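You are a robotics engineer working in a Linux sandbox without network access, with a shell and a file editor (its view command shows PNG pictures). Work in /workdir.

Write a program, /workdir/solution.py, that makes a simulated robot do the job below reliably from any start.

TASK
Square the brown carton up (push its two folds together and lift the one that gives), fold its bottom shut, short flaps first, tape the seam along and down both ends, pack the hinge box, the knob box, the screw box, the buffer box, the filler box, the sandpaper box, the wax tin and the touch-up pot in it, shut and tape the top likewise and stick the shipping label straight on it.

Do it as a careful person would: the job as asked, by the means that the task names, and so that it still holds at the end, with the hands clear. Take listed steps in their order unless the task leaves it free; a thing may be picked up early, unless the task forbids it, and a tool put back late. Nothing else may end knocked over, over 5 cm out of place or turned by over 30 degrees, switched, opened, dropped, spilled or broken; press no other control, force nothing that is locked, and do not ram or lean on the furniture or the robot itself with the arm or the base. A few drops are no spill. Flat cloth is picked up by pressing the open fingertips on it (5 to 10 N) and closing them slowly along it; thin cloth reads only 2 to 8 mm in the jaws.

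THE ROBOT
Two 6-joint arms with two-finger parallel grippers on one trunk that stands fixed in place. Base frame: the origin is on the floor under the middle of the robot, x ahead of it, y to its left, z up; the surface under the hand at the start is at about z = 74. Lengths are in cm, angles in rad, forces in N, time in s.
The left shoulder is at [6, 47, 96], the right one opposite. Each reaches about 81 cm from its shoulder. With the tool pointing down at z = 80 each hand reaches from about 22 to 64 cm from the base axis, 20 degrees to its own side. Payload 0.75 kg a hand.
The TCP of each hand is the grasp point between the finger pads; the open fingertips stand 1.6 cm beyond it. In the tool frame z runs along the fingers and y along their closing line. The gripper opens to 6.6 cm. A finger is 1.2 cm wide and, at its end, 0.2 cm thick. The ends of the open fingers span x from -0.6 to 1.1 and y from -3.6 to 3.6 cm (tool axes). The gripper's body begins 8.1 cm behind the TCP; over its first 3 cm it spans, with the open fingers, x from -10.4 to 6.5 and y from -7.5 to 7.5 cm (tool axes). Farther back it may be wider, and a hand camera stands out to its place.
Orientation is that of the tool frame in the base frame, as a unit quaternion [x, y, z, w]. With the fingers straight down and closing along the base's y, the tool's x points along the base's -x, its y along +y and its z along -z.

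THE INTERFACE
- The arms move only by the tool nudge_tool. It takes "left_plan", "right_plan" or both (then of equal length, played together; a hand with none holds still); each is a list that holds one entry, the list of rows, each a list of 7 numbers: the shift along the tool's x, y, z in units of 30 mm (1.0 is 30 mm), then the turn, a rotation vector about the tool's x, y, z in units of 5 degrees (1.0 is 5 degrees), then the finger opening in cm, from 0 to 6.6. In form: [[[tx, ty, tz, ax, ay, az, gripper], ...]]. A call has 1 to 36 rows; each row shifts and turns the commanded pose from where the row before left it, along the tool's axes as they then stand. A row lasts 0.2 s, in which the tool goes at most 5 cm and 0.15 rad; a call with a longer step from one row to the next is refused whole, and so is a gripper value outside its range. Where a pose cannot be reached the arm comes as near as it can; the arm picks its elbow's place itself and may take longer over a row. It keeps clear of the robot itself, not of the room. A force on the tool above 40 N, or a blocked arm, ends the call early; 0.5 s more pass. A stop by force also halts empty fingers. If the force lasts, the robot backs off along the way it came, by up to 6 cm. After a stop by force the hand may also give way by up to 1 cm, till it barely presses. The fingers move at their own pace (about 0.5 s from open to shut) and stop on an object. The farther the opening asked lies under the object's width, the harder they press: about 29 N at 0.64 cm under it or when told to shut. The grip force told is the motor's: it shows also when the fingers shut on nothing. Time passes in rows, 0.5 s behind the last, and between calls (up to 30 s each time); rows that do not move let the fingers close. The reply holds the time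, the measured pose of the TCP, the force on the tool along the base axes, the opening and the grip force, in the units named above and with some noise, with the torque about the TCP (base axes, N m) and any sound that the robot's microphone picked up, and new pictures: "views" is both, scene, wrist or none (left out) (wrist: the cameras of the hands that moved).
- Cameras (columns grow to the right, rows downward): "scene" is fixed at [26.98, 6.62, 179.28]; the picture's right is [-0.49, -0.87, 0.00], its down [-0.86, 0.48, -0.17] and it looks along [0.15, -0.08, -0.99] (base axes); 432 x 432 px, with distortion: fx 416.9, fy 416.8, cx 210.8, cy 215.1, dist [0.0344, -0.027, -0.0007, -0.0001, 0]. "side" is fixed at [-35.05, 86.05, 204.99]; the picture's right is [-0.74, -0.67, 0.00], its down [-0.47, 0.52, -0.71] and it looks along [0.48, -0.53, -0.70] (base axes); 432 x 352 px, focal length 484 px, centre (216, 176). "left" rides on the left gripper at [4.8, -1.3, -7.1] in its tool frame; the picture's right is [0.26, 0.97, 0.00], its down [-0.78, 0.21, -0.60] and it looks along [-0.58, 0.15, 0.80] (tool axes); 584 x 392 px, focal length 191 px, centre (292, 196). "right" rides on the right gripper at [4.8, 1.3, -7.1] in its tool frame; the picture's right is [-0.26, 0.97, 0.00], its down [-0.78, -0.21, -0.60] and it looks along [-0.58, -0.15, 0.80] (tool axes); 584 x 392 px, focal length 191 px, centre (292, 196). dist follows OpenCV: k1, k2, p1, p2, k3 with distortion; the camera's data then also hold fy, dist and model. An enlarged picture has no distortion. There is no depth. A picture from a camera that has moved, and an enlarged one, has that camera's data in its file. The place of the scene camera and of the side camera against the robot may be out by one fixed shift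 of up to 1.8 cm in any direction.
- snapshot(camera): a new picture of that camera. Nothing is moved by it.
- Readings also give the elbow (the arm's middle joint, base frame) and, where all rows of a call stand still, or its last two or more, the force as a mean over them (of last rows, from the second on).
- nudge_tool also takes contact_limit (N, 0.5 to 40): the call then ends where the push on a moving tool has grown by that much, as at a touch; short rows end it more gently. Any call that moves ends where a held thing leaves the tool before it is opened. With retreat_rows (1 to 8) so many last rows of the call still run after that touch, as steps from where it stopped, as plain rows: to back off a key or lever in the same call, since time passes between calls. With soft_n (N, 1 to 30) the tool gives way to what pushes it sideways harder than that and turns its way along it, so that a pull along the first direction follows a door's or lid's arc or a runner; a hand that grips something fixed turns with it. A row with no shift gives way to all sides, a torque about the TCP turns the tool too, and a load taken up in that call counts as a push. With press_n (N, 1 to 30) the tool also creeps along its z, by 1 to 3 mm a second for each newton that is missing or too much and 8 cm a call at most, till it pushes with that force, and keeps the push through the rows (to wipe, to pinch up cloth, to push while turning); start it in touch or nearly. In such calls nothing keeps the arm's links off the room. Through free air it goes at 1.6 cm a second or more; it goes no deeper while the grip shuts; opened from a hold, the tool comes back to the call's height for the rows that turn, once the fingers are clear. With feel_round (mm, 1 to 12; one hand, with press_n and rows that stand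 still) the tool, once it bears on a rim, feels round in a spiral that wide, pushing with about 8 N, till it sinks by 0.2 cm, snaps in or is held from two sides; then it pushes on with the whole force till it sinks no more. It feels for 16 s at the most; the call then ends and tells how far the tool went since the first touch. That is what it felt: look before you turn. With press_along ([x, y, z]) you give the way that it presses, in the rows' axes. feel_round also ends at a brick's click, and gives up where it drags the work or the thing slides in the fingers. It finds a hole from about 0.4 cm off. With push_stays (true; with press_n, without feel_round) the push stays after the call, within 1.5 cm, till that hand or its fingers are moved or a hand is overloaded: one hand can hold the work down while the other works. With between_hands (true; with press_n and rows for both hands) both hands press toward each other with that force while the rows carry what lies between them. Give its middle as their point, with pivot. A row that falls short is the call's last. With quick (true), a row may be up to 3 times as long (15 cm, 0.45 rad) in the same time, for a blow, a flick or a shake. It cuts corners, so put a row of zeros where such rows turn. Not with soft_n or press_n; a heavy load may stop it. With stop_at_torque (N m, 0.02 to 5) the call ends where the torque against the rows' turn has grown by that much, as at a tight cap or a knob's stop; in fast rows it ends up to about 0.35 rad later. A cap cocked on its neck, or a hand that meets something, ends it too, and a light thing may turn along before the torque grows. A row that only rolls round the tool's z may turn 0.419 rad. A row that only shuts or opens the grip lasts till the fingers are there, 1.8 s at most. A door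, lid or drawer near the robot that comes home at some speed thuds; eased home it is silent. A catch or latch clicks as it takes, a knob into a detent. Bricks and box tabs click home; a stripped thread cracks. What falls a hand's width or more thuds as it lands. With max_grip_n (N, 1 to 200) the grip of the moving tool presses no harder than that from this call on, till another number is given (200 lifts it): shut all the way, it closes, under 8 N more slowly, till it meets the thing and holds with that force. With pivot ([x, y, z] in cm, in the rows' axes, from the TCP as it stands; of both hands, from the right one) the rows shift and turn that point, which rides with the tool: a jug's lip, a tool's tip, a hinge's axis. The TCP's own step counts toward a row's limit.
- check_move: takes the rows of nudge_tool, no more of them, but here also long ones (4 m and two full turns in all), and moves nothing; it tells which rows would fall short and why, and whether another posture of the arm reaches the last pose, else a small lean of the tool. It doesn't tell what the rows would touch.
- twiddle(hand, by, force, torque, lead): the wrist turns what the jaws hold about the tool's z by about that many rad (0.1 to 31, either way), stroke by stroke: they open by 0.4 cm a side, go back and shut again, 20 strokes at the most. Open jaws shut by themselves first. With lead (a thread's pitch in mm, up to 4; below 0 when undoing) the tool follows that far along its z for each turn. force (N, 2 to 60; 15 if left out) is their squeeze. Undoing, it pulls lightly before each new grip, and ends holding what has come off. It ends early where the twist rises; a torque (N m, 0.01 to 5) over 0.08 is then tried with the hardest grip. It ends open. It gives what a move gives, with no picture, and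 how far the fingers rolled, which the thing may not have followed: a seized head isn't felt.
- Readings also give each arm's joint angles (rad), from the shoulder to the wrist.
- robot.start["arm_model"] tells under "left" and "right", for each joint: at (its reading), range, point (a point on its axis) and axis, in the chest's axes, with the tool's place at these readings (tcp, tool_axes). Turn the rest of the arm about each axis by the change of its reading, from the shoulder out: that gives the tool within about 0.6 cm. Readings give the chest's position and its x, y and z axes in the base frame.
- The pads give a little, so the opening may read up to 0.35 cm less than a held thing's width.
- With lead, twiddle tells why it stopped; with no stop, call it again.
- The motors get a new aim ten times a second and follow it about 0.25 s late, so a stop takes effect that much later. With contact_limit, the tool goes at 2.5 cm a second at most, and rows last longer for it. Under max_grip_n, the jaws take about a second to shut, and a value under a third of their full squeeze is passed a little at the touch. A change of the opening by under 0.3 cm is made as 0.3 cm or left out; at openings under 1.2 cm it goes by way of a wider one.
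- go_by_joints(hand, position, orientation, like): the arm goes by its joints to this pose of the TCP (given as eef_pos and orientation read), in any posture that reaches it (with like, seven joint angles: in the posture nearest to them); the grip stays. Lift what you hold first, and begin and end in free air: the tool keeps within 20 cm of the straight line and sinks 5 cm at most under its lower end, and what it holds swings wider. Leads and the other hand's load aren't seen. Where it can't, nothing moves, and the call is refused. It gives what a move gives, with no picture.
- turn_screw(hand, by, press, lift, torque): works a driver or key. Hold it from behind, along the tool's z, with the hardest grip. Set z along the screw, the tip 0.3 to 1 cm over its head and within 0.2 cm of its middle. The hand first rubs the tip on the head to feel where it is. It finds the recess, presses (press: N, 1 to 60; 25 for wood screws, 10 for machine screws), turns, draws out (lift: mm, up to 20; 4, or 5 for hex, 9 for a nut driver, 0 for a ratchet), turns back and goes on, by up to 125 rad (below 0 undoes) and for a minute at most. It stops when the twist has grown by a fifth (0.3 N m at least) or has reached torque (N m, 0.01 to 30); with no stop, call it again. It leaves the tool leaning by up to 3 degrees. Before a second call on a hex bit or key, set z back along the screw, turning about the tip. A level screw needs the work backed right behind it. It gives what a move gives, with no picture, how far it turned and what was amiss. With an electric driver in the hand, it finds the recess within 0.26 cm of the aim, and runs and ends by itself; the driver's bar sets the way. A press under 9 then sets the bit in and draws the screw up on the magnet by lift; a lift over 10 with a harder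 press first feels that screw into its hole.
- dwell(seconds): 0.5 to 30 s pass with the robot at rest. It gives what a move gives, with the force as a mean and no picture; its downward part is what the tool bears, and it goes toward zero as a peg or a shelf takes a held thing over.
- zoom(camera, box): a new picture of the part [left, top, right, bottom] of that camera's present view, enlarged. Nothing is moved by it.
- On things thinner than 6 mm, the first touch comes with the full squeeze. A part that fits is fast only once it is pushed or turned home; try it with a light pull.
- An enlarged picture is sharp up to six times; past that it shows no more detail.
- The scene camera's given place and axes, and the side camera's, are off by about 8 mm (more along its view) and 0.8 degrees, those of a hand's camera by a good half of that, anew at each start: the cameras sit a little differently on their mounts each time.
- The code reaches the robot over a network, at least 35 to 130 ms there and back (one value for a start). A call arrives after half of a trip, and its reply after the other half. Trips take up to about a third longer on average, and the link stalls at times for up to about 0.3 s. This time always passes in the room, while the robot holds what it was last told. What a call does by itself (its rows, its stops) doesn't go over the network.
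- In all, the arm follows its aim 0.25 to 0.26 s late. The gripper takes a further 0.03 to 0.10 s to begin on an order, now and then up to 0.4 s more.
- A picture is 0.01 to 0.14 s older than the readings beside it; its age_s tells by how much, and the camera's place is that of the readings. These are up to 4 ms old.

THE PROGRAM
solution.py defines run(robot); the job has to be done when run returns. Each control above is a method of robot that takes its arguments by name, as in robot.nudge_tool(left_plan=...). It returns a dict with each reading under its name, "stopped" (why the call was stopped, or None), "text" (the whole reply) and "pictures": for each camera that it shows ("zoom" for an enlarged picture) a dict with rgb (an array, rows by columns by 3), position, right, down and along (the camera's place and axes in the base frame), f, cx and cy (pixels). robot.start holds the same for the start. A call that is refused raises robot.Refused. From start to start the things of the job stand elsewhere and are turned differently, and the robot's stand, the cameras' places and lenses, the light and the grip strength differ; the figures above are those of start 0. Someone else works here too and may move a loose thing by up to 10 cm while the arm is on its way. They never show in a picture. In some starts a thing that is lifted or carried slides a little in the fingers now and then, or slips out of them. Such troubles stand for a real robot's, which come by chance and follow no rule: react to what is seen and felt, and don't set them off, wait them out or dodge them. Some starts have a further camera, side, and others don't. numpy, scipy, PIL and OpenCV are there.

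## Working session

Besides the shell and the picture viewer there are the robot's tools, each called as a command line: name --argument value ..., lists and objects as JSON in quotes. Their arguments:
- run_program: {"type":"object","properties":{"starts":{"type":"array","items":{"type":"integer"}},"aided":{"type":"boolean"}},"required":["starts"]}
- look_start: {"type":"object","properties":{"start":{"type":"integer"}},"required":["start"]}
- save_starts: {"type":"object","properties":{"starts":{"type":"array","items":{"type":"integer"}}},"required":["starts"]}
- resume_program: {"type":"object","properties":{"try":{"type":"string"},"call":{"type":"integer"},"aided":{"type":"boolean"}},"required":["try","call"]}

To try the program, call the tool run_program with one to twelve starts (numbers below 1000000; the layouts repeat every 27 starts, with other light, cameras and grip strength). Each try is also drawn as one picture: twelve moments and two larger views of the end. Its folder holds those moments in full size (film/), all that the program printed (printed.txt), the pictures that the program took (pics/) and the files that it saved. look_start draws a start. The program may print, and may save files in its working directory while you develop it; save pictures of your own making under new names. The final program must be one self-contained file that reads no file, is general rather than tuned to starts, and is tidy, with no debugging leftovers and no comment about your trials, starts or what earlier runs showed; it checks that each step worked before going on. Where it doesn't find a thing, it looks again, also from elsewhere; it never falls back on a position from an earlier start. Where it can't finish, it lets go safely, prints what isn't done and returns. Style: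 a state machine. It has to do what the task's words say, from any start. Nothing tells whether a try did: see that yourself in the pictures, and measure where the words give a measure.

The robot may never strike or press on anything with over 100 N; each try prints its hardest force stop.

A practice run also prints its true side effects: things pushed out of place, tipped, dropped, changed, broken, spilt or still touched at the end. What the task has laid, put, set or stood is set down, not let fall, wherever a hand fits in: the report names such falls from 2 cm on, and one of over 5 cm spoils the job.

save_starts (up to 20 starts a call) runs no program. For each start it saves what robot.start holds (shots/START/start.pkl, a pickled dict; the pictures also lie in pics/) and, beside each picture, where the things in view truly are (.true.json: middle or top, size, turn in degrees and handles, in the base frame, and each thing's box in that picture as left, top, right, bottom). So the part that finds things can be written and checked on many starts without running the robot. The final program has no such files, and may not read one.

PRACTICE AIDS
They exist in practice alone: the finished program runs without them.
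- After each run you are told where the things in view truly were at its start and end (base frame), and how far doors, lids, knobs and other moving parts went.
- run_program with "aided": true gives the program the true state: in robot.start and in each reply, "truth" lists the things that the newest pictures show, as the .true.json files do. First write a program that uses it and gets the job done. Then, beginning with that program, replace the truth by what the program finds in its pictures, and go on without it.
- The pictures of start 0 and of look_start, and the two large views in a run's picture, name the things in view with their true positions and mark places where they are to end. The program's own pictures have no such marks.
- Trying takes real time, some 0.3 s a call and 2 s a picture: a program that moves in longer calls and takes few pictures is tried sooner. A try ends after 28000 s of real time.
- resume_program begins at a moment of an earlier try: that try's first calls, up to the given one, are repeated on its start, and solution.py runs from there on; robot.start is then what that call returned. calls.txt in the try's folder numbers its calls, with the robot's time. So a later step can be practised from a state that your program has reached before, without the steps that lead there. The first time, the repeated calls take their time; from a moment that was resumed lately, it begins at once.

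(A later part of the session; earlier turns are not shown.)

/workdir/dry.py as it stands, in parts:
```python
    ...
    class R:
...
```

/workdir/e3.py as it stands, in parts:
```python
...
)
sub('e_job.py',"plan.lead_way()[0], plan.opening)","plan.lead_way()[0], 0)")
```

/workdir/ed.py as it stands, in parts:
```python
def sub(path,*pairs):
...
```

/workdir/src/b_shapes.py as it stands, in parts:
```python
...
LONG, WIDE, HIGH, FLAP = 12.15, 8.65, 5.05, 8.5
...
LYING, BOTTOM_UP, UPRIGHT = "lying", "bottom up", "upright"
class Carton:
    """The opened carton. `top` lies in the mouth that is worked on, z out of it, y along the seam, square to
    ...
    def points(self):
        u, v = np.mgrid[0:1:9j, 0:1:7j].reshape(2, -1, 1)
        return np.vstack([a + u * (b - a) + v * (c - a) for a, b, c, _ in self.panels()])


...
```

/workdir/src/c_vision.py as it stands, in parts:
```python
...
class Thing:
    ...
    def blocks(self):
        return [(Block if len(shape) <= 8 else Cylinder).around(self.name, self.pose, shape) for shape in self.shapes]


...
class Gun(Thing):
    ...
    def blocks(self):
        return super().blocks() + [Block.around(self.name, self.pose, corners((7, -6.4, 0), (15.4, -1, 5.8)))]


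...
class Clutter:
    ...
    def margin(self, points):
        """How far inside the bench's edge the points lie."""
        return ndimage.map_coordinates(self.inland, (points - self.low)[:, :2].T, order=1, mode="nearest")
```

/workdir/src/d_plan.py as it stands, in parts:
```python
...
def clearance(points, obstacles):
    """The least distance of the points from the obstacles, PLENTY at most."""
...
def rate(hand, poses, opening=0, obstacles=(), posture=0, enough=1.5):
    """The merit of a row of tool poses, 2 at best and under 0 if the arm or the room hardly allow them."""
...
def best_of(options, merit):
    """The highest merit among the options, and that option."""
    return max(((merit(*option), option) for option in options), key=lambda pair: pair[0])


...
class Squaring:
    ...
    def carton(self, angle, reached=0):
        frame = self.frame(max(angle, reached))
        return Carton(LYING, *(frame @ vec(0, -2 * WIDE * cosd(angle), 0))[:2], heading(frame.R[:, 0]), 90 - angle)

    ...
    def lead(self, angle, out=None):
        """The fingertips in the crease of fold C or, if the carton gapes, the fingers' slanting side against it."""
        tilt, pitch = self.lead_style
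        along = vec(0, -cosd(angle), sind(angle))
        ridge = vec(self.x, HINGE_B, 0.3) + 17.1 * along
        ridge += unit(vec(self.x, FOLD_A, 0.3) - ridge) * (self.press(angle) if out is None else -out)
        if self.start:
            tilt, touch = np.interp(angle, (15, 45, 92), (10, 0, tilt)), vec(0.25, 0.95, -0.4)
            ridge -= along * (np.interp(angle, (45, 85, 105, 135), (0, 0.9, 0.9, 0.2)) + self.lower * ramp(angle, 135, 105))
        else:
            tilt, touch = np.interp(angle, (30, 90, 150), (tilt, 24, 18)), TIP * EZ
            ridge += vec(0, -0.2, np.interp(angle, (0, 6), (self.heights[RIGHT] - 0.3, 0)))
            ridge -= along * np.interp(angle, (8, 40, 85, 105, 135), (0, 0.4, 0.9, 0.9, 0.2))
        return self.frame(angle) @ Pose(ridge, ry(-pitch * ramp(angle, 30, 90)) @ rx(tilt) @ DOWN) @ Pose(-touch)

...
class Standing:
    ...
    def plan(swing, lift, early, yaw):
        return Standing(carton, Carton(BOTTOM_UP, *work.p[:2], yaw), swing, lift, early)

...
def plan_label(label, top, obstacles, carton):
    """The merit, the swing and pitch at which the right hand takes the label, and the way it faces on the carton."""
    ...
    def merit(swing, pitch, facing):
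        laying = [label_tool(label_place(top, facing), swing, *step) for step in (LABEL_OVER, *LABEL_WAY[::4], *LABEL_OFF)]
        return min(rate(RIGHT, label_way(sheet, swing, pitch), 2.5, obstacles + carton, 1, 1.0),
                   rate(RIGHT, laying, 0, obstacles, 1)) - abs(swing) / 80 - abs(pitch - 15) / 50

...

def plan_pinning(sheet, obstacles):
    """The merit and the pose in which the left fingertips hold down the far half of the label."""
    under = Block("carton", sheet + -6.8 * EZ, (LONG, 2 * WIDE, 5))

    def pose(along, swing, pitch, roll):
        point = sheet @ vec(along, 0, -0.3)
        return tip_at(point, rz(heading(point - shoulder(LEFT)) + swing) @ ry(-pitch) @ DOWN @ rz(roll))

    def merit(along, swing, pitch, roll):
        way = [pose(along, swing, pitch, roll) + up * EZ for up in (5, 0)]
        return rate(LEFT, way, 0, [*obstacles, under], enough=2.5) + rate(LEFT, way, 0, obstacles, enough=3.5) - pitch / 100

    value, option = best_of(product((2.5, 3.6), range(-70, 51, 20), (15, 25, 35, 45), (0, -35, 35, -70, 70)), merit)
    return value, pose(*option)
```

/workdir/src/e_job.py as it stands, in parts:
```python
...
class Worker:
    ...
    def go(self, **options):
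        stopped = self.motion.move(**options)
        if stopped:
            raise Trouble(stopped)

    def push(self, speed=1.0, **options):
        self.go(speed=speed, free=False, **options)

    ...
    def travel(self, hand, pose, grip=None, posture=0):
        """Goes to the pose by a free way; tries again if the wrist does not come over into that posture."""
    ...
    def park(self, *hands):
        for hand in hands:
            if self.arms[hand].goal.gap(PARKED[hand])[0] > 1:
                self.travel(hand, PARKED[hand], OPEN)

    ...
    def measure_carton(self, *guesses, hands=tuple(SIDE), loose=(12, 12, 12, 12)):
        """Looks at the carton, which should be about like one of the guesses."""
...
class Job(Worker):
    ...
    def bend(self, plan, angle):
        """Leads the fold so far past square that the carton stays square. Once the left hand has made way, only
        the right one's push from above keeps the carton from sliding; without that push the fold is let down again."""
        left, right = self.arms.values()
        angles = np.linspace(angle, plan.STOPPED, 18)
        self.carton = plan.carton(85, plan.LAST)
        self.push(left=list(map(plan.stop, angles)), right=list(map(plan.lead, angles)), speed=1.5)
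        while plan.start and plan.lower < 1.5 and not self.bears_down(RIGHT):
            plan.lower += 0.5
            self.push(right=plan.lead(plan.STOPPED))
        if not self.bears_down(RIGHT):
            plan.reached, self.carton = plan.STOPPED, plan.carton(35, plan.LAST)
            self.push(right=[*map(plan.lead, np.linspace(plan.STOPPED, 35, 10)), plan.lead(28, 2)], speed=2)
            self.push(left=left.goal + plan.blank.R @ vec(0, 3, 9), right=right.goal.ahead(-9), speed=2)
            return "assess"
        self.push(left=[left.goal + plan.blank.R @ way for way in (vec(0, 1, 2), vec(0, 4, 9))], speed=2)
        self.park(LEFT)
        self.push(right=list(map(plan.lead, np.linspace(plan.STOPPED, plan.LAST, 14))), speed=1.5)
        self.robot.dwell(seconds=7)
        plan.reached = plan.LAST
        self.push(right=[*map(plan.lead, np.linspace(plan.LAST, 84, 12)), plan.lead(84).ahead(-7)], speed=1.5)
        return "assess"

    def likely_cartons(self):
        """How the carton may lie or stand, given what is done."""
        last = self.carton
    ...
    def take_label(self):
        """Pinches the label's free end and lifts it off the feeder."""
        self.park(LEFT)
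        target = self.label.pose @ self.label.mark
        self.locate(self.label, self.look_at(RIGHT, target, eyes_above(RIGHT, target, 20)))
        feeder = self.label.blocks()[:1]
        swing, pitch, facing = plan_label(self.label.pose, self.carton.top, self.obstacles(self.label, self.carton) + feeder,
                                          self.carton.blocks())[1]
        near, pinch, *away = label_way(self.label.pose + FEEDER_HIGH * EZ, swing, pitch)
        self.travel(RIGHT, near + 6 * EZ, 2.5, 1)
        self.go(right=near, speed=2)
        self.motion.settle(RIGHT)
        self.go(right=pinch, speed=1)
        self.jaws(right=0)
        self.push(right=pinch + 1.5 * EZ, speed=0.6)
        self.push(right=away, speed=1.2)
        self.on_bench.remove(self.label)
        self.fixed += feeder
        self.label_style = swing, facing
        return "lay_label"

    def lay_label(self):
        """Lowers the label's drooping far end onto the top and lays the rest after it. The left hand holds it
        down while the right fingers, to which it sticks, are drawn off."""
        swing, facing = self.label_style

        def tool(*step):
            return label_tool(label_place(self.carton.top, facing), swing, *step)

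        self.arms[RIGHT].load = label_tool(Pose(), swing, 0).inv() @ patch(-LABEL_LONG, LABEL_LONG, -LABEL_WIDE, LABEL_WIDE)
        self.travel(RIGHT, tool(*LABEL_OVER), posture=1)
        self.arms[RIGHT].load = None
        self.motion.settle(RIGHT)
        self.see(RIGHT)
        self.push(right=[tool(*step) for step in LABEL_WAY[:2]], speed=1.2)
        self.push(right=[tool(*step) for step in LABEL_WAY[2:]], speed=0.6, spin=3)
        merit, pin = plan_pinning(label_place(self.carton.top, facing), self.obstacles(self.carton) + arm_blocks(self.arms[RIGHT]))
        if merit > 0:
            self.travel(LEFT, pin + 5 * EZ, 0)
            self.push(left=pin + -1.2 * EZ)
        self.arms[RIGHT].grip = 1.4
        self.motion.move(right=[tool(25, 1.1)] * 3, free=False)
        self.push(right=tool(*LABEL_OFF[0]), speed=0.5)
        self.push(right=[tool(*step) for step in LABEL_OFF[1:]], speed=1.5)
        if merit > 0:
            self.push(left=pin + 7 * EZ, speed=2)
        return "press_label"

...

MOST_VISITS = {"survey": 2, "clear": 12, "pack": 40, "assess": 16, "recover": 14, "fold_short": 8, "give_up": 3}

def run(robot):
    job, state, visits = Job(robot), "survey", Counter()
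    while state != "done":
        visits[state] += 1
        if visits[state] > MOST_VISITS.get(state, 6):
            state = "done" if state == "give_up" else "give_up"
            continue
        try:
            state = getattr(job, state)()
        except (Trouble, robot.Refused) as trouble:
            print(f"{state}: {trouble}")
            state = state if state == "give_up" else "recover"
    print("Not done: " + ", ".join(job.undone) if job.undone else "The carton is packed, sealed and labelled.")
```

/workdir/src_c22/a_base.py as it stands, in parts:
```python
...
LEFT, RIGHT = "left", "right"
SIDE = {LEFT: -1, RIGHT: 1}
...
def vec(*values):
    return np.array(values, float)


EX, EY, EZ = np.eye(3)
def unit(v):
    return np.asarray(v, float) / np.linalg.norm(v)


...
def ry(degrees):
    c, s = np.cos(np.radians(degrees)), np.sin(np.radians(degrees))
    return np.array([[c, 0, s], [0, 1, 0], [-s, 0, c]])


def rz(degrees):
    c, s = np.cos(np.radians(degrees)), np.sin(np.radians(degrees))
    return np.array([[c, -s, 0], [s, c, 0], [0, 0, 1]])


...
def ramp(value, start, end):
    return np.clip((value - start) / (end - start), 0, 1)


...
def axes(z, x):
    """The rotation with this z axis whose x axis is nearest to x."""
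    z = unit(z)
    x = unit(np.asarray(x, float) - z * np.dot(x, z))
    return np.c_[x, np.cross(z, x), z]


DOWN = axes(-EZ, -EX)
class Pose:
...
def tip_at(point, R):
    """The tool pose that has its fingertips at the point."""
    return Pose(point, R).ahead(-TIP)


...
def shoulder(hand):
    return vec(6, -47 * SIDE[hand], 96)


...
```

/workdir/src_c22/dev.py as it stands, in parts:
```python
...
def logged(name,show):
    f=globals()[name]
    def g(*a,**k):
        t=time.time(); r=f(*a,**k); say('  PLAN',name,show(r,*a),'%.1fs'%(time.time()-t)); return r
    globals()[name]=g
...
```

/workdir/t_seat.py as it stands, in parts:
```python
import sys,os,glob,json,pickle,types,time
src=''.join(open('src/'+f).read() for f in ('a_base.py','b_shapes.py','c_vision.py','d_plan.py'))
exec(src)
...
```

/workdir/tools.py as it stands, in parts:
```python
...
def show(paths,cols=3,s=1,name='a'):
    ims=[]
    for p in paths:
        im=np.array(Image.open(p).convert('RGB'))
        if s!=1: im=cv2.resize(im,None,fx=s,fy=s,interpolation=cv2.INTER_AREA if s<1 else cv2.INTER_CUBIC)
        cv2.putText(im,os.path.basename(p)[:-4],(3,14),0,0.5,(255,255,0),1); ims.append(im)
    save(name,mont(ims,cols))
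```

```bash
cd /workdir; cat > e1.py <<'E'
from ed import *
sub('d_plan.py','''ridge -= along * np.interp(angle, (8, 40, 85, 105, 135), (0, 0.4, 0.9, 0.9, 0.2))''','''ridge -= along * np.interp(angle, (8, 40, 85, 110, 135), (0, 0.4, 1.35, 1.25, 0.2))''',
'''def plan_pinning(''','''def plan_shoving(carton, label, obstacles, clutter):
    """How to push the shut carton along by one of its walls so that the label is better to take:
    the label's merit then, the hand, its way and the carton at the end."""
    def way(wall, cm, swing, pitch, flip):
        reach = LONG if wall % 180 else WIDE
        return [carton.top @ Pose(R=rz(wall)) @ tip_at((reach + out, 0, up), rz(swing) @ ry(pitch) @ DOWN @ rz(flip))
                for out, up in ((2.5, 5), (2.5, -4), (-cm, -4), (2.5 - cm, -4), (3.5 - cm, 6))]

    def pushing(wall, cm, hand, *style):
        poses = way(wall, cm, *style)
        return min(rate(hand, poses, 6, obstacles), rate(hand, poses[:2], 6, carton.blocks(), enough=0.8)) - style[1] / 100

    def shoved(wall, cm):
        x, y, _ = carton.top @ (rz(wall) @ EX * -cm)
        return Carton(UPRIGHT, x, y, carton.values[2], 0, *carton.flaps)

    plans = [(-np.inf, None, None, None)]
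    for wall, cm in product((0, 90, 180, 270), (4, 7, 10)):
        there = shoved(wall, cm)
        ease, (hand, *style) = best_of(product(SIDE, (0,), (20, 32, 45), (0, 180)), partial(pushing, wall, cm))
        if ease > 0 and clearance(there.points(), obstacles) > 1.5 and clutter.margin(there.foot.p[None])[0] > 8:
            merit = plan_label(label, there.top, obstacles, there.blocks())[0]
            plans.append((merit - cm / 40, hand, way(wall, cm, *style), there))
    return max(plans, key=lambda plan: plan[0])


def plan_pinning(''')
sub('e_job.py','''        feeder = self.label.blocks()[:1]
        swing, pitch, facing = plan_label(self.label.pose, self.carton.top, self.obstacles(self.label, self.carton) + feeder,
                                          self.carton.blocks())[1]
''','''        feeder = self.label.blocks()[:1]
        obstacles = self.obstacles(self.label, self.carton) + feeder
        merit, (swing, pitch, facing) = plan_label(self.label.pose, self.carton.top, obstacles, self.carton.blocks())
        if merit < 0.8:
            better, *plan = plan_shoving(self.carton, self.label.pose, obstacles, self.clutter)
            if better > merit + 0.4:
                return self.shove(*plan)
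''','''    def lay_label(self):''','''    def shove(self, hand, way, there):
        """Pushes the shut carton out of the label's way."""
        self.park(LEFT if hand == RIGHT else RIGHT)
        self.travel(hand, way[0], 6)
        self.go(**{hand: way[1]}, speed=1.5)
        self.carton = there
        self.push(**{hand: way[2]}, speed=0.8)
        self.push(**{hand: way[3:]}, speed=2)
        self.measure_carton(there)
        return "take_label"

    def lay_label(self):''')
E
python3 e1.py; head -22 src/a_base.py; grep -n "class Clutter" -A42 src/c_vision.py; head -c 1500 runs/098_start332/calls.txt; ls runs/098_start332; cat dr.sh; grep -n "PLAN\|plan_label" src/dev.py | head
```

```text
"""Square up, tape, pack, seal and label the brown carton. Lengths in cm, base frame."""
import re
from collections import Counter, namedtuple
from copy import copy
from functools import lru_cache
from itertools import product

import cv2
import numpy as np
from scipy import ndimage
from scipy.spatial import cKDTree
from scipy.spatial.transform import Rotation

LEFT, RIGHT = "left", "right"
SIDE = {LEFT: -1, RIGHT: 1}
TABLE = 74.0
TIP = 1.6
OPEN = 6.6


class Trouble(Exception):
    """A step that could not be done or did not work."""
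418:class Clutter:
419-    """The rest of what stands on the bench: all room through which no view has shown the bare bench."""
420-
421-    CELLS = (80, 140, 32)
422-    name, low, high = "clutter", vec(10, -75, TABLE + 0.5), vec(90, 65, TABLE + 32)
423-
424-    def __init__(self, views, things):
425-        cells = np.moveaxis(np.indices(self.CELLS), 0, -1) + self.low
426-        bare = np.zeros(self.CELLS, int)
427-        for view in views:
428-            bare += view.colour_at(cells, view.colours == BENCH)
429-        bench = np.zeros(self.CELLS[:2], np.uint8)
430-        seen = cv2.morphologyEx(np.uint8(bare[:, :, 0] > 1), cv2.MORPH_OPEN, np.ones((3, 3)))
431-        cv2.fillConvexPoly(bench, cv2.convexHull(cv2.findNonZero(seen)), 1)
432-        self.inland = ndimage.distance_transform_edt(bench)
433-        taken = (bare[:, :, 0] == 0) & (self.inland > 2)
434-        for block in (block for thing in things for block in thing.blocks()):
435-            taken &= block.distance(cells[:, :, 0] * vec(1, 1, 0) + EZ * block.pose.p[2]) > 1.6
436-        taken = ndimage.binary_opening(taken, np.ones((2, 2)))
437-        self.solid = np.logical_and.accumulate((bare == 0) & taken[..., None], axis=2)
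438-        self.field = np.float32(ndimage.distance_transform_edt(~self.solid) - ndimage.distance_transform_edt(self.solid)) - 0.5
439-
440-    def distance(self, points):
441-        cells = points - self.low
442-        beyond = np.linalg.norm(cells - np.clip(cells, 0, np.array(self.CELLS) - 1), axis=-1)
443-        return ndimage.map_coordinates(self.field, np.moveaxis(cells, -1, 0), order=1, mode="nearest") + beyond
444-
445-    def margin(self, points):
446-        """How far inside the bench's edge the points lie."""
447-        return ndimage.map_coordinates(self.inland, (points - self.low)[:, :2].T, order=1, mode="nearest")
1 1.6 s nudge_tool
2 4.4 s nudge_tool
3 6.7 s nudge_tool
4 8.9 s nudge_tool
5 11.0 s nudge_tool
6 14.2 s nudge_tool
7 16.7 s nudge_tool
8 19.7 s nudge_tool
9 31.8 s nudge_tool
10 37.2 s nudge_tool
11 37.3 s snapshot
12 39.2 s nudge_tool
13 40.7 s nudge_tool
14 42.3 s nudge_tool
15 47.4 s nudge_tool
16 48.5 s nudge_tool
17 50.2 s nudge_tool
18 51.8 s nudge_tool
19 53.0 s nudge_tool
20 53.1 s snapshot
21 56.1 s nudge_tool
22 57.0 s nudge_tool
23 58.0 s nudge_tool
24 58.1 s snapshot
25 59.9 s nudge_tool
26 60.9 s nudge_tool
27 62.4 s nudge_tool
28 63.8 s nudge_tool
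29 66.4 s nudge_tool
30 67.4 s nudge_tool
31 69.1 s nudge_tool
32 70.5 s nudge_tool
33 71.8 s nudge_tool
34 71.9 s snapshot
35 74.4 s nudge_tool
36 78.2 s nudge_tool
37 83.6 s nudge_tool
38 85.2 s nudge_tool
39 85.2 s snapshot
40 92.7 s nudge_tool
41 95.7 s nudge_tool
42 96.6 s nudge_tool
43 96.7 s snapshot
44 96.8 s snapshot
45 98.3 s nudge_tool
46 99.9 s nudge_tool
47 100.6 s nudge_tool
48 101.4 s nudge_tool
49 102.4 s nudge_tool
50 103.1 s nudge_tool
51 103.9 s nudge_tool
52 104.7 s nudge_tool
53 105.5 s nudge_tool
54 106.5 s nudge_tool
55 107.5 s nudge_tool
56 111.3 s nudge_tool
57 115.5 s nudge_tool
58 117.4 s nudge_tool
59 120.3 s nudge_tool
60 123.7 s nudge_tool
61 131.3 s dwell
62 135.3 s nudge_tool
63 137.9 s nudge_tool
64 138.0 s snapshot
65 140.3 s nudge_tool
66 140.3 s snapshot
67 141.8 s nudge_tool
68 141.8 s snapshot
69 144.3 s nudge_tool
70 144.3 s snapshot
71 153.1 s nudge_tool
72 157.1 s nudge_tool
73calls.txt
clutter.pkl
film
film.png
log.txt
pics
printed.txt
solution.py
state.pkl
views.pkl
#!/bin/bash
# dr.sh starts : dry runs, warnings grouped
cat /workdir/src/[a-e]_*.py /workdir/src/dev.py /workdir/x0.py > /tmp/dry_solution.py; python3 dry.py $1; cd /tmp/dry; L=$( [ $1 = all ] && seq 0 26 || echo $1 | tr , ' ')
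for k in $L; do grep -E '^FAIL|^TROUBLE' $k/log.txt | cut -c1-140 | sed "s/^/$k /"; grep WARN $k/log.txt | sed -E 's/ at [0-9]+\/[0-9]+//g; s/ q=\[[^]]*\]//g; s/ -?[0-9.]+(;|$)/\1/g; s/ +WARN //' | sort -u | sed "s/$/@$k/"; done | awk -F@ 'NF==1{print;next}{a[$1]=a[$1]" "$2}END{for(k in a)print k":"a[k]}' | sort | cut -c1-170
28:        t=time.time(); r=f(*a,**k); say('  PLAN',name,show(r,*a),'%.1fs'%(time.time()-t)); return r
34:logged('plan_label',lambda r,*a:'%.2f %s'%r)
```

```bash
cd /workdir; sed -i 's/^from functools import lru_cache$/from functools import lru_cache, partial/' src/a_base.py; cat > e1.py <<'E'
from ed import *
sub('d_plan.py','def way(wall, cm, swing, pitch, flip)','def way(wall, cm, pitch, flip)','rz(swing) @ ry(pitch) @ DOWN @ rz(flip))\n                for out','ry(pitch) @ DOWN @ rz(flip))\n                for out','product(SIDE, (0,), (20, 32, 45), (0, 180))','product(SIDE, (20, 32, 45), (0, 180))','enough=0.8)) - style[1] / 100','enough=0.8)) - style[0] / 100')
sub('dev.py',"logged('plan_label',","logged('plan_shoving',lambda r,*a:'%.2f %s %s -> %s'%(r[0],r[1],r[2] and (r[2][1].p.round(),r[2][1].R[:,2].round(2)),r[3] and r[3].values[:3].round()))\nlogged('plan_label',")
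E
python3 e1.py; (./dr.sh 11 | grep -v stow: > /tmp/o1 &  sleep 1; wait); cat /tmp/o1; grep -A14 "STATE take_label" /tmp/dry/11/log.txt | cut -c1-200|head -40
```

```text
fetch_gun:2283 right/tape gun: 11
shove:2486 right/carton: 11
shove:2487 right/carton: 11
take_label:2473 right/shipping label: 11
STATE take_label 319 t 712
  PLAN plan_label -0.14 (70, 27, -1) 0.3s
  PLAN plan_label -0.14 (70, 27, -1) 0.3s
  PLAN plan_label -1.94 (0, 15, -1) 0.3s
  PLAN plan_label -1.94 (0, 15, -1) 0.3s
  PLAN plan_label 0.59 (70, 15, -1) 0.3s
  PLAN plan_label 0.76 (70, 15, -1) 0.3s
  PLAN plan_label 0.76 (70, 15, -1) 0.2s
  PLAN plan_label 0.76 (70, 15, -1) 0.3s
  PLAN plan_shoving 0.66 right (array([48., -17., 82.]), array([-0.28, 0.19, -0.94])) -> [32. -7. 56.] 2.2s
  WARN shove:2486 right/carton -0.1 at 7/9
  WARN shove:2487 right/carton 0.3 at 0/8
STATE take_label 329 t 740
  PLAN plan_label 0.76 (70, 15, -1) 0.3s
  PLAN plan_label 0.97 (60, 15, -1) 0.3s
  PLAN plan_label 0.97 (60, 15, -1) 0.2s
  PLAN plan_label 1.18 (50, 15, -1) 0.2s
  PLAN plan_shoving 0.93 right (array([26., -16., 82.]), array([0.19, 0.28, -0.94])) -> [38. 2. 56.] 1.1s
  WARN take_label:2473 right/shipping label 0.1 at 0/3
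STATE lay_label 337 t 756
  PLAN plan_pinning 3.00 [-0.14 -0.4 -0.91] 0.6s
STATE press_label 346 t 775
STATE finish 360 t 800
END done 362 t 807 []
```

```bash
cd /workdir; grep -A9 "STATE take_label" runs/095_start173/log.txt | cut -c1-200 | head -24; sed -n 2465,2476p /tmp/dry_solution.py; grep -l "right/shipping label" /tmp/dry/*/log.txt | wc -l; grep -h "PLAN plan_label" runs/09[3-8]_*/log.txt -H | awk '{print $5,$6,$7,$1}' | sort | uniq | awk '{print $1,$2,$3}' | uniq -c | tr '\n' ';'
```

```text
STATE take_label 514 t 931
515 934 park:1631 l [27.9 33. 109.7] e[-0.1 0. -0.3] F[1 -1 -3] g6.6
516 938 take_label:2395 r [58.7 -20.6 89.9] e[-0.1 -0.5 -0.4] F[-8 -3 0] g6.6
  SEE shipping label True m0.92 moved 0.1 err [0.2 0.5] -0
  PLAN plan_label 0.76 (70, 15, -1) 0.3s
518 945 take_label:2401 r [56.8 -15.3 87.1] e[-0.2 0. -0.4] F[2 0 3] g2.5
519 946 take_label:2402 r [57.1 -15.1 82.7] e[0.2 0.3 1.2] F[-12 -8 13] g2.4
520 947 settle:388 r [57.2 -15.1 82.7] e[0.2 0.3 1.2] F[-13 -7 18] g2.3
521 948 settle:388 r [57.1 -15. 82.6] e[0.2 0.4 1. ] F[-18 -10 24] g2.2
522 949 settle:388 r [57.2 -15. 82.6] e[0.3 0.4 1.1] F[-15 -7 26] g2.2
--
STATE take_label 535 t 968
536 971 park:1631 l [27.9 32.8 109.9] e[-0.1 -0.2 -0.1] F[0 0 -5] g6.6
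537 974 take_label:2395 r [58.7 -19.7 90.3] e[0.1 -0.3 -0.3] F[-8 -3 1] g6.6
  SEE shipping label True m1.00 moved 0.3 err [-0.1 0.4] -0
  PLAN plan_label 0.74 (70, 15, -1) 0.3s
539 978 take_label:2401 r [56.9 -15.7 87.2] e[0.2 -0.2 -0.3] F[2 1 3] g2.5
540 979 take_label:2402 r [57.5 -15.4 82.7] e[0.8 0.1 1.2] F[-13 -9 14] g2.4
541 980 settle:388 r [57.4 -15.4 82.7] e[0.7 0.1 1.2] F[6 2 12] g2.3
542 981 settle:388 r [57.1 -15.4 82.7] e[0.4 0.1 1.1] F[7 2 15] g2.2
543 982 settle:388 r [57. -15.4 82.6] e[0.3 0.1 1.1] F[8 1 21] g2.2
--
STATE take_label 556 t 1001
557 1004 park:1631 l [27.8 32.9 110.1] e[-0.2 -0.1 0.1] F[0 -1 -4] g6.6
            if better > merit + 0.4:
                return self.shove(*plan)
        near, pinch, *away = label_way(self.label.pose + FEEDER_HIGH * EZ, swing, pitch)
        self.travel(RIGHT, near + 6 * EZ, 2.5, 1)
        self.go(right=near, speed=2)
        self.motion.settle(RIGHT)
        self.go(right=pinch, speed=1)
        self.jaws(right=0)
        self.push(right=pinch + 1.5 * EZ, speed=0.6)
        self.push(right=away, speed=1.2)
        self.on_bench.remove(self.label)
        self.fixed += feeder
21
      1 (-10, 15, 1);      1 (-20, 15, 1);      1 (-20, 21, 1);      1 (0, 15, -1);     11 (10, 15, -1);      3 (10, 21, -1);      1 (10, 27, -1);      1 (20, 15, -1);      4 (30, 15, -1);      1 (50, 15, -1);      1 (70, 15, -1);
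```

```bash
cd /workdir; grep -n "^class Label" -A22 src/c_vision.py; diff <(grep -A22 "^class Label" runs/095_start173/solution.py) <(grep -A22 "^class Label" src/c_vision.py); diff <(sed -n '/^def label_tool/,/^def plan_pinning/p' runs/095_start173/solution.py) <(sed -n '/^def label_tool/,/^def plan_shoving/p' src/d_plan.py); grep -A16 "STATE take_label" runs/095_start173/log.txt | cut -c1-160 | sed -n 10,17p;  grep -A9 "STATE take_label" runs/098_start348/log.txt | cut -c1-160; python3 -c "
from tools import *
import glob
d='runs/095_start173/'
P=sorted(glob.glob(d+'pics/*.png'),key=lambda p:int(p.split('/')[-1].split('_')[0]))
P=[p for p in P if 'scene' in p][-3:]; print(P)
show(P[:2]+sorted(glob.glob(d+'film/*'))[-3:-1],2,1.3,'a')"
```

```text
395:class Label(Thing):
396-    """The label on its feeder; x runs from its free end into the feeder."""
397-
398-    def __init__(self):
399-        sheet = corners((-LABEL_LONG, -LABEL_WIDE, FEEDER_HIGH), (LABEL_LONG, LABEL_WIDE, FEEDER_HIGH))[::2]
400-        super().__init__("shipping label", look_of([WHITE], [GREY]), [sheet], EZ * FEEDER_HIGH, 8, range(-60, 90, 30))
401-
402-    def blocks(self):
403-        return [Block.around("label feeder", self.pose, corners((-3.3, -6, 0), (8.5, 6, FEEDER_HIGH))), *super().blocks()]
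404-
405-
406-CARTON_LOOK = look_of([CARD], maybe=[ORANGE, YELLOW])
407-FOLD_A, HINGE_B, FOLD_C, BLANK = 12.0, -12.0, -29.1, HIGH + FLAP
408-
409-
410-class Blank(Thing):
411-    """The flat carton; its frame lies under the middle of the lower long wall, with y toward that wall's fold."""
412-
413-    def __init__(self):
414-        sheet = np.array([(x, y, z) for x in (-BLANK, BLANK) for y, z in ((FOLD_A, 0.1), (FOLD_A, 0.7), (HINGE_B, 0.1), (FOLD_C, 1.1))])
415-        super().__init__("flat carton", CARTON_LOOK, [sheet], (0, (FOLD_A + FOLD_C) / 2, 0.8), 24, range(-60, 61, 30), (2, 2, 5))
416-
417-
5a6,11
> def label_way(sheet, swing, pitch):
>     """Clear of the label's edge, pinching it, and lifting it off."""
>     pinch, back = label_tool(sheet, swing, pitch), sheet.R @ rz(swing) @ -EX
>     return [pinch + (3.5 + abs(swing) / 28) * back, pinch, pinch + back + 5 * EZ, pinch + 4 * back + 12 * EZ]
> 
> 
15,16d20
<         pinch = label_tool(sheet, swing, pitch)
<         back = sheet.R @ rz(swing) @ -EX
18c22
<         return min(rate(RIGHT, [pinch + 3.5 * back, pinch, pinch + 4 * back + 11 * EZ], 2.5, obstacles + carton, 1, 1.0),
---
>         return min(rate(RIGHT, label_way(sheet, swing, pitch), 2.5, obstacles + carton, 1, 1.0),
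24c28
< def plan_pinning(sheet, obstacles):
---
> def plan_shoving(carton, label, obstacles, clutter):
522 949 settle:388 r [57.2 -15. 82.6] e[0.3 0.4 1.1] F[-15 -7 26] g2.2
523 950 take_label:2404 r [57.5 -14.9 82.8] e[0. 0. 0.] F[-8 -3 6] g2.4 stopped in row 3 (right hand): the force on the tool passed its limit at 47 N (the readi
  NOTE 523 take_label:2404 stopped in row 3 (right hand): the force on the tool passed its limit at 47 N (the readings are from after the stop); the commanded p
TROUBLE take_label 523 stopped in row 3 (right hand): the force on the tool passed its limit at 47 N (the readings are from after the stop); the commanded pose 
STATE recover 524 t 950
525 952 unhand:2487 l [27.9 33.2 110.1] e[0. -0. 0.1] F[-2 2 -2] g6.6 r [57.5 -14.8 83.4] e[0.1 0.1 0.5] F[-7 -4 8] g3.5
526 953 draw_back:1646 r [57.4 -15.2 88.3] e[-0.1 -0.3 -1. ] F[7 4 -5] g3.6
527 958 park:1631 r [28.2 -33. 109.8] e[0.1 -0. -0.2] F[0 -1 -5] g6.6
STATE take_label 750 t 1303
751 1307 park:1657 l [27.9 32.7 110.1] e[-0.1 -0.3 0.1] F[0 0 -4] g6.6
752 1310 take_label:2423 r [58.9 -25.3 90.7] e[0.1 0.4 0.4] F[-7 0 1] g6.6
  SEE shipping label True m0.93 moved 0.1 err [0.7 0.2] 1
  PLAN plan_label 1.18 (50, 15, -1) 0.3s
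754 1314 take_label:2428 r [60.8 -30.2 84.7] e[0. 0. 0.] F[1 -1 2] g2.5 right hand out of reach, approached as far as the arm can: row 14 (row 14: the arm can't
  NOTE 754 take_label:2428 right hand out of reach, approached as far as the arm can: row 14 (row 14: the arm can't take that pose from this posture; short by 0
755 1318 take_label:2428 r [55.1 -22.3 87.5] e[-0.1 0.2 0. ] F[2 0 3] g2.5
756 1319 take_label:2429 r [55.3 -22.3 81.8] e[0. 0.2 0.2] F[-4 -2 4] g2.5
757 1320 settle:388 r [55.2 -22.3 81.4] e[-0. 0.2 -0.1] F[-3 -1 4] g2.5
['runs/095_start173/pics/660_scene.png', 'runs/095_start173/pics/681_scene.png', 'runs/095_start173/pics/697_scene.png']
```

View /workdir/v/a.png

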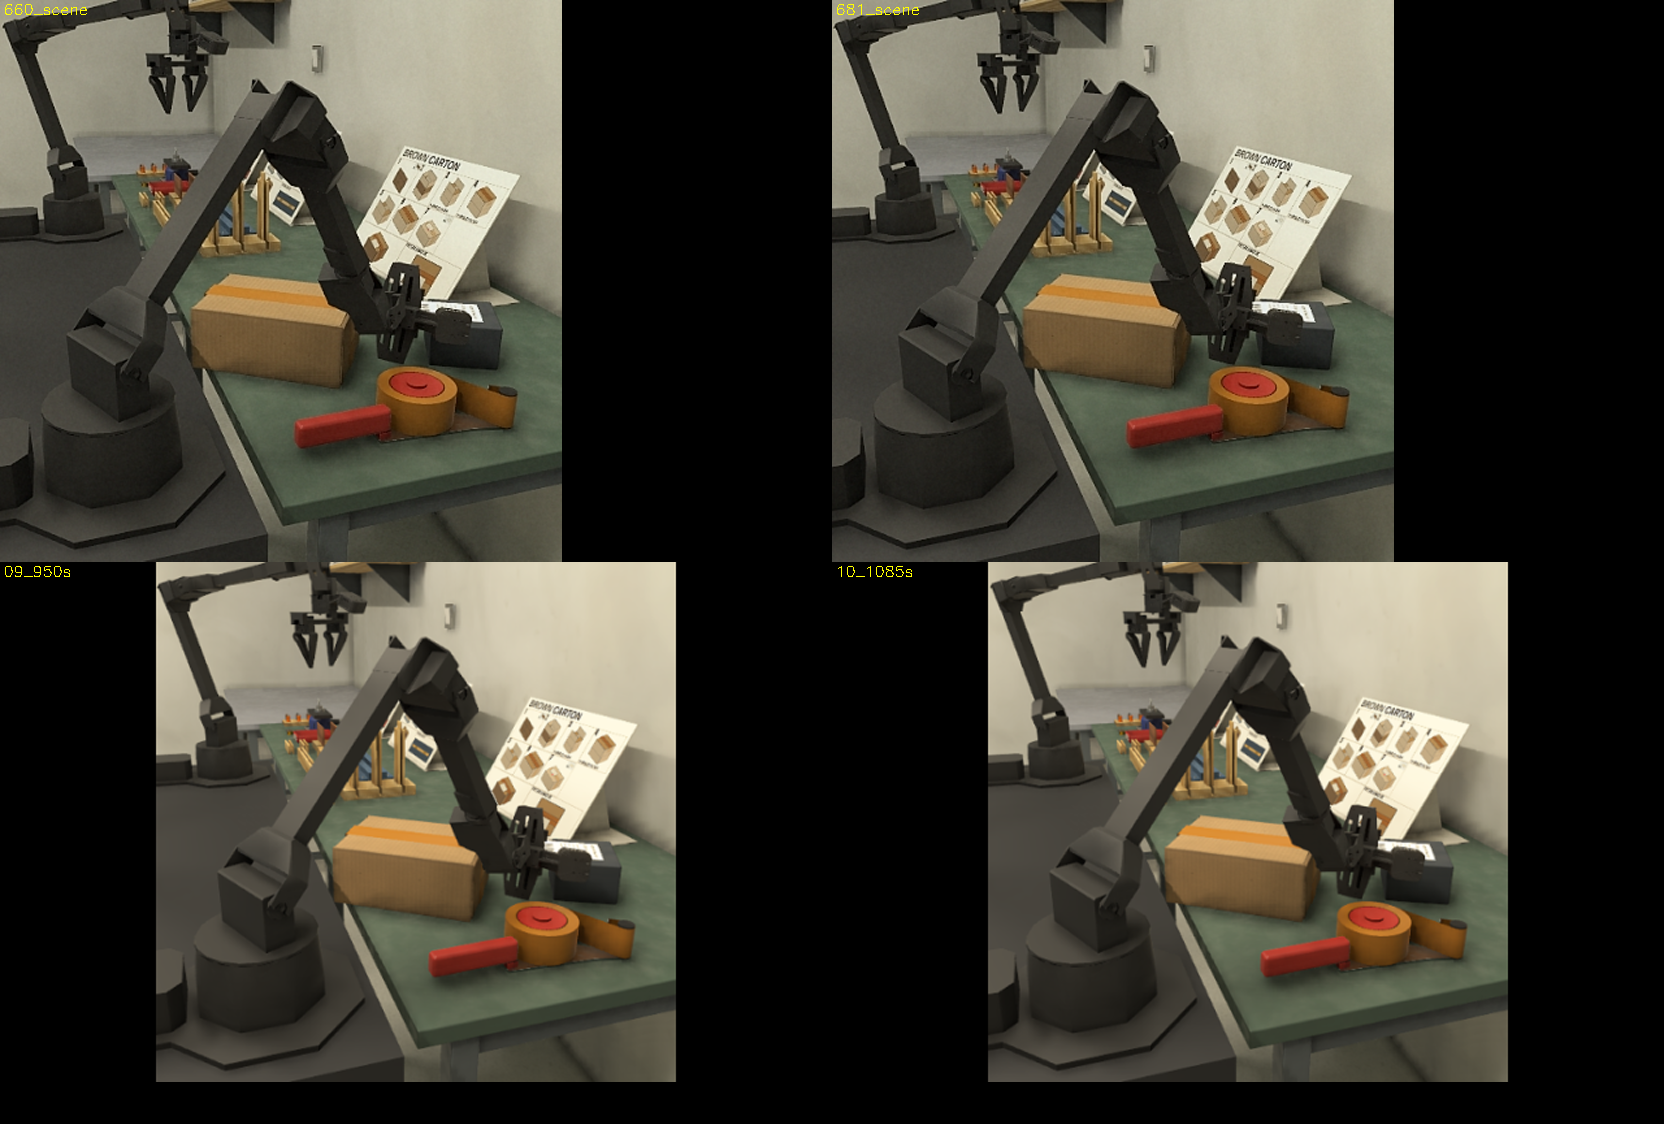

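```bash
cd /workdir; cat > e1.py <<'E'
from ed import *
sub('d_plan.py','- abs(swing) / 80 - abs(pitch - 15) / 50','- abs(swing) / 80 - ramp(swing, 50, 80) - abs(pitch - 15) / 50','(4, 7, 10))','(4, 7, 10, 13))')
sub('e_job.py','''MOST_VISITS = {"survey": 2, "clear": 12, "pack": 40, "assess": 16, "recover": 14, "fold_short": 8, "give_up": 3}''',
'''MOST_VISITS = {"survey": 2, "clear": 12, "pack": 40, "assess": 16, "recover": 14, "give_up": 3}''','MOST_VISITS.get(state, 6)','MOST_VISITS.get(state, 8)',
'''        try:
            state = getattr(job, state)()''','''        print(f"{job.motion.reply['clock']:.0f} s: {state}")
        try:
            state = getattr(job, state)()''')
E
python3 e1.py; grep -n "self.reply" src/a_base.py | head -3; ./dr.sh 11,16,26,25 | grep -v stow: ; for k in 11 16 26 25; do echo $k; awk '/STATE take_label/{f=1} f' /tmp/dry/$k/log.txt | grep -v "PLAN plan_label" | cut -c1-160; grep "PLAN plan_label" /tmp/dry/$k/log.txt | tail -1; done
```

```text
279:        self.reply = robot.start
284:        self.reply = reply
327:                arm.command = arm.resting_command() if hand + " hand out of reach" in self.reply["text"] else poses[k]
approach:1659 right/tape gun: 16 26
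drag:2015 left/filler box: 26
drag:2017 left/filler box: 26
fetch_gun:2283 right/tape gun: 11 16 26 25
park:1689 right slack: 11
press_label:2524 right slack: 11
press_label:2526 right slack: 11
press_label:2527 right slack: 11
press_label:2528 right slack: 11
press_label:2529 right slack: 11
shove:2486 right/carton: 11 16 26
shove:2487 right/carton: 16 26
stand:2222 left/robot's stand: 25
take_label:2473 right/shipping label: 11
11
STATE take_label 319 t 712
  PLAN plan_shoving 0.31 right (array([29., -19., 82.]), array([0.19, 0.28, -0.94])) -> [43. 2. 56.] 2.5s
  WARN shove:2486 right/carton 0.1 at 19/20
STATE take_label 329 t 739
  PLAN plan_shoving 0.86 right (array([37., -8., 82.]), array([0.19, 0.28, -0.94])) -> [45. 5. 56.] 2.5s
  WARN take_label:2473 right/shipping label 0.1 at 0/3
STATE lay_label 337 t 756
  PLAN plan_pinning 3.04 [0.06 -0.25 -0.97] 0.6s
STATE press_label 346 t 775
  WARN press_label:2524 right slack -17 at 20/21 q=[56. 66. 11. 0. 103. 0.]
  WARN press_label:2526 right slack -17 at 0/4 q=[56. 66. 11. 0. 102. 0.]
  WARN press_label:2527 right slack -17 at 0/9 q=[56. 69. 11. 0. 100. 0.]
  WARN press_label:2528 right slack -17 at 0/6 q=[56. 70. 11. 0. 98. 0.]
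  WARN press_label:2526 right slack -17 at 0/4 q=[56. 69. 11. 0. 100. -0.]
  WARN press_label:2527 right slack -17 at 0/10 q=[53. 69. 11. 0. 100. -3.]
  WARN press_label:2528 right slack -17 at 0/7 q=[53. 70. 11. 0. 98. -3.]
  WARN press_label:2526 right slack -17 at 0/4 q=[52. 69. 11. 0. 100. -4.]
  WARN press_label:2527 right slack -17 at 0/10 q=[49. 69. 11. 0. 100. -7.]
  WARN press_label:2528 right slack -17 at 0/7 q=[49. 71. 11. 0. 98. -7.]
  WARN press_label:2529 right slack -17 at 0/4 q=[49. 67. 11. 0. 102. -7.]
STATE finish 360 t 807
  WARN park:1689 right slack -13 at 0/21 q=[49. 59. 15. 0. 105. -7.]
END done 362 t 814 []
  PLAN plan_label -21.43 (0, 15, -1) 0.2s
16
STATE take_label 323 t 702
  PLAN plan_shoving 1.07 right (array([48., -17., 82.]), array([-0.28, 0.19, -0.94])) -> [32. -7. 56.] 2.8s
  WARN shove:2486 right/carton -0.1 at 7/9
  WARN shove:2487 right/carton 0.3 at 0/8
STATE take_label 333 t 730
STATE lay_label 341 t 746
  PLAN plan_pinning 3.40 [0.08 -0.25 -0.97] 0.5s
STATE press_label 350 t 768
STATE finish 364 t 794
END done 366 t 800 []
  PLAN plan_label 1.17 (-10, 27, 1) 0.3s
26
STATE take_label 318 t 710
  PLAN plan_shoving 1.07 right (array([48., -17., 82.]), array([-0.28, 0.19, -0.94])) -> [32. -7. 56.] 2.8s
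  WARN shove:2486 right/carton -0.1 at 7/9
  WARN shove:2487 right/carton 0.3 at 0/8
STATE take_label 328 t 738
STATE lay_label 336 t 754
  PLAN plan_pinning 3.40 [0.08 -0.25 -0.97] 0.6s
STATE press_label 345 t 776
STATE finish 359 t 802
END done 361 t 808 []
  PLAN plan_label 1.17 (-10, 27, 1) 0.3s
25
STATE take_label 318 t 699
STATE lay_label 326 t 719
  PLAN plan_pinning 2.92 [-0.18 -0.55 -0.82] 0.4s
STATE press_label 335 t 738
STATE finish 349 t 765
END done 351 t 772 []
  PLAN plan_label 0.81 (10, 27, -1) 0.3s
```

```bash
cd /workdir; sed -n '/^def run/,$p' src/dev.py; cat x0.py; cat x1.py | head -30; cat sm.sh
```

```text
def run(robot):
    job=JOB[0]=(DryJob if DRY else DevJob)(robot); job.state='survey'
    k=int(re.search(r'start(\d+)',os.getcwd()).group(1)) if not DRY else 0
    job.number=k
    if k in RESUME and not DRY: job.restore(*RESUME[k])
    visits=Counter()
    try:
        while job.state not in('done',STOP_AT) and job.robot.clock<CUT:
            visits[job.state]+=1
            if visits[job.state]>min(MOST_VISITS.get(job.state,6),PATIENCE if job.state=='recover' else 99):
                job.state='done' if job.state=='give_up' else 'give_up'; continue
            job.save(); say('STATE',job.state,job.robot.n,'t %.0f'%job.robot.clock)
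            try: job.state=getattr(job,job.state)()
            except (Trouble,robot.Refused) as e:
                say('TROUBLE',job.state,job.robot.n,e,[f.lineno for f in traceback.extract_tb(e.__traceback__)[1:3]])
                if DRY: raise
                job.robot.snapshot(camera='scene'); job.state=job.state if job.state=='give_up' else 'recover'
    except Exception as e:
        say('FAIL',job.state,job.robot.n,repr(e),'' if isinstance(e,Trouble) else traceback.format_exc())
    if not DRY: job.robot.snapshot(camera='scene')
    say('END',job.state,job.robot.n,'t %.0f'%job.robot.clock,job.undone)
PATIENCE=3
CUT=1250
SABOTAGE={}
STOP_AT=None
STOP_AT=None; CUT=400; PATIENCE=2
STY=[(-1,40,0,0),(0.3,52,0,0),(1.0,52,0,0),(0.3,40,0,0),(1.8,52,0,0),(0.6,46,90,0),(0.9,52,0,60),(-0.4,52,0,0),(0.3,46,0,0),(0.9,52,0,30)]
def xplan(item,obstacles,beyond,pitch,roll,rel):
    half = vec(item.length, item.width) / 2
    outline = item.pose @ patch(-half[0], half[0], -half[1], half[1]) + 1.5 * EZ
    room = obstacles + [Block("bench", BENCH_TOP.pose + -EZ, BENCH_TOP.half)]
    best=(-9,None)
    for aside,sg in product(range(-80,81,20),(1,-1)):
        along=rz(heading(shoulder(LEFT)-item.pose.p)+aside)[:,0]
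        least=min(clearance(outline+along*d,obstacles) for d in (2,4.5))
        if least<.5: continue
        edge = 1 / np.max(np.abs(along @ item.pose.R)[:2] / half)
        tip = item.pose.p - along * (edge + beyond) + max(item.height - 2, 0.9) * EZ
        first = tip_at(tip, rz(heading(-along)+sg*rel) @ ry(-pitch) @ DOWN @ rz(roll*sg))
        way=[first+7*EZ,first,first+4*along]
        m=rate(LEFT,way,1.4,room,enough=1.0)-abs(aside)/300
        if m>best[0]: best=(m,way)
    return best
def _clear(s):
    k0=s.number%10
    for k in range(5):
        st=STY[(k0+k*3)%10]
        (m,way),it=max(((xplan(i,s.obstacles(i),*st),i) for i in s.items.values() if i.height<3),key=lambda p:p[0][0])
        if m<0.3: say('XD',st,'none'); continue
        planned=it.pose
        if not s.hover(it,LEFT,way[0],1.4): continue
        before=it.pose; t0=s.true(it.name)
        above, first, last = (pose + (before.p - planned.p) for pose in way)
        s.push(left=first,speed=.8); a=s.arms[LEFT]; e0=(a.pose.p-a.goal.p); tip0=a.tip-before.p
        s.push(left=last,speed=.8); e1=(a.pose.p-a.goal.p)
#!/bin/bash
# sm.sh runprefix : short summary
for d in $(ls -d runs/$1*_start* | sort -t t -k3 -n); do echo "== ${d#runs/} $(awk '/^STATE/{if($2!=p){if(c>1)printf "x%d",c; printf " %s",$2;c=0};c++;p=$2}' $d/log.txt | sed 's/ survey//; s/ fold_short fold_long/ FOLD/g; s/ fetch_gun tape return_gun check_seam/ TAPE/g; s/ take_label lay_label press_label finish/ LABEL/; s/ open_up assess/ OPEN/g; s/ recover/ R/g' | cut -c1-300) | $(grep -E '^END' $d/log.txt | cut -d' ' -f2-5) | wall $(grep 'CARTON assess lying' $d/log.txt | sed -E 's/.*wall \[([0-9]*).*/\1/' | head -6| tr '\n' ' ')"; grep -E "^TROUBLE|^FAIL|NOTE${2:+|$2}" $d/log.txt | grep -vE "NOTE.*(passed its limit|heard: snap, rip)" | sed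 's/ (the readings are.*//; s/the force on the tool passed its limit at//; s/stopped in //' | cut -c1-130 | head -${3:-5}; done
```

```bash
cd /workdir; cat > e1.py <<'E'
from ed import *
sub('e_job.py','''        self.park(LEFT)
        dabs = [sheet @ tip_at((x, 0, 0), axes(-EZ, sheet.R.T @ top.R @ -EX)) for x in (4, 0, -4)]
        self.travel(RIGHT, dabs[0] + 5 * EZ, 2.6)
        for dab in dabs:
            self.go(right=dab + 1.5 * EZ, speed=2)
            self.push(right=[dab + -1.1 * EZ] * 3, speed=0.8)
            self.push(right=dab + 1.5 * EZ)
        self.go(right=dabs[-1] + 8 * EZ)
''','''        hand, other = sorted(SIDE, key=lambda hand: np.linalg.norm(shoulder(hand) - sheet.p))
        self.park(other)
        dabs = [sheet @ tip_at((x, 0, 0), axes(-EZ, sheet.R.T @ top.R @ EX * -SIDE[hand])) for x in (4, 0, -4)]
        self.travel(hand, dabs[0] + 5 * EZ, 2.6)
        for dab in dabs:
            self.go(**{hand: dab + 1.5 * EZ}, speed=2)
            self.push(**{hand: [dab + -1.1 * EZ] * 3}, speed=0.8)
            self.push(**{hand: dab + 1.5 * EZ})
        self.go(**{hand: dabs[-1] + 8 * EZ})
''','''        visits[state] += 1
        if visits[state] > MOST_VISITS.get(state, 8):
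''','''        visits[state] += 1
        clock = job.motion.reply["clock"]
        if visits[state] > MOST_VISITS.get(state, 8) or state == "recover" and clock > MOST_SECONDS:
''','''print(f"{job.motion.reply['clock']:.0f} s: {state}")''','''print(f"{clock:.0f} s: {state}")''','''"give_up": 3}
''','''"give_up": 3}
MOST_SECONDS = 1500
''')
sub('dev.py','MOST_VISITS.get(job.state,6)','MOST_VISITS.get(job.state,8)')
E
python3 e1.py; ./dr.sh 11,16 | grep -v stow: ; for k in 11; do echo $k; awk '/STATE take_label/{f=1} f' /tmp/dry/$k/log.txt | grep -v "PLAN plan_label" | cut -c1-160; done; printf 'TRUE_ROLLER=True\nSTOP_AT="turn_over"\nCUT=450\nPATIENCE=2\n' > x4.py; ./mk.sh x4.py; grep -n "seat\|GUN_IN" src/dev.py | cut -c1-200
```

```text
approach:1659 right/tape gun: 16
fetch_gun:2283 right/tape gun: 11 16
find_laid_label:2539 left slack: 11
press_label:2527 left slack: 11
press_label:2528 left slack: 11
press_label:2529 left slack: 11
press_label:2530 left slack: 11
shove:2486 right/carton: 11 16
shove:2487 right/carton: 16
take_label:2473 right/shipping label: 11
11
STATE take_label 319 t 712
  PLAN plan_shoving 0.31 right (array([29., -19., 82.]), array([0.19, 0.28, -0.94])) -> [43. 2. 56.] 2.5s
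  WARN shove:2486 right/carton 0.1 at 19/20
STATE take_label 329 t 739
  PLAN plan_shoving 0.86 right (array([37., -8., 82.]), array([0.19, 0.28, -0.94])) -> [45. 5. 56.] 2.6s
  WARN take_label:2473 right/shipping label 0.1 at 0/3
STATE lay_label 337 t 756
  PLAN plan_pinning 3.04 [0.06 -0.25 -0.97] 0.7s
STATE press_label 346 t 775
  WARN press_label:2527 left slack -17 at 1/2 q=[46. 68. 11. 0. 101. -78.]
  WARN press_label:2528 left slack -17 at 0/6 q=[46. 69. 11. 0. 100. -78.]
  WARN press_label:2529 left slack -17 at 0/4 q=[46. 70. 11. 0. 99. -78.]
  WARN press_label:2530 left slack -17 at 0/3 q=[46. 66. 11. 0. 103. -78.]
  WARN find_laid_label:2539 left slack -12 at 0/8 q=[47. 59. 16. -1. 104. -78.]
STATE finish 360 t 801
END done 361 t 805 []
164:            a=C.R.T@T.R[:,0]; o='%.1f,%.1f,%.1f,s%.0f'%(*o,s.seat[2])
165:    say('  TAPE','NSF'[[stretch is x for x in(NEAR_END,SEAM,FAR_END)].index(True)],'%g'%cm,'%.1f'%s.aside,'%.2f'%s.deeper,'RIP' if r else '-',s.lengths,snap or '.',o or '.','trim',s.trim,'seat',s.
```

```bash
cd /workdir; grep -n "^def axes" -A7 src/a_base.py; cat > e1.py <<'E'
from ed import *
sub('e_job.py','''        dabs = [sheet @ tip_at((x, 0, 0), axes(-EZ, sheet.R.T @ top.R @ EX * -SIDE[hand])) for x in (4, 0, -4)]
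''','''        lean = 0.45 * unit(sheet.p - shoulder(hand)) @ sheet.R[:, 0]
        dabs = [sheet @ tip_at((x, 0, 0), axes(unit(vec(lean, 0, -1)), sheet.R.T @ top.R @ EX * -SIDE[hand])) for x in (4, 0, -4)]
''')
E
python3 e1.py; ./dr.sh 11,3 | grep -v stow: ;  ./mk.sh x4.py
```

```text
89:def axes(z, x):
90-    """The rotation with this z axis whose x axis is nearest to x."""
91-    z = unit(z)
92-    x = unit(np.asarray(x, float) - z * np.dot(x, z))
93-    return np.c_[x, np.cross(z, x), z]
94-
95-
96-DOWN = axes(-EZ, -EX)
fetch_gun:2283 right/tape gun: 11
shove:2486 right/carton: 11
stand:2222 left/robot's stand: 3
take_label:2473 right/shipping label: 11 3
```

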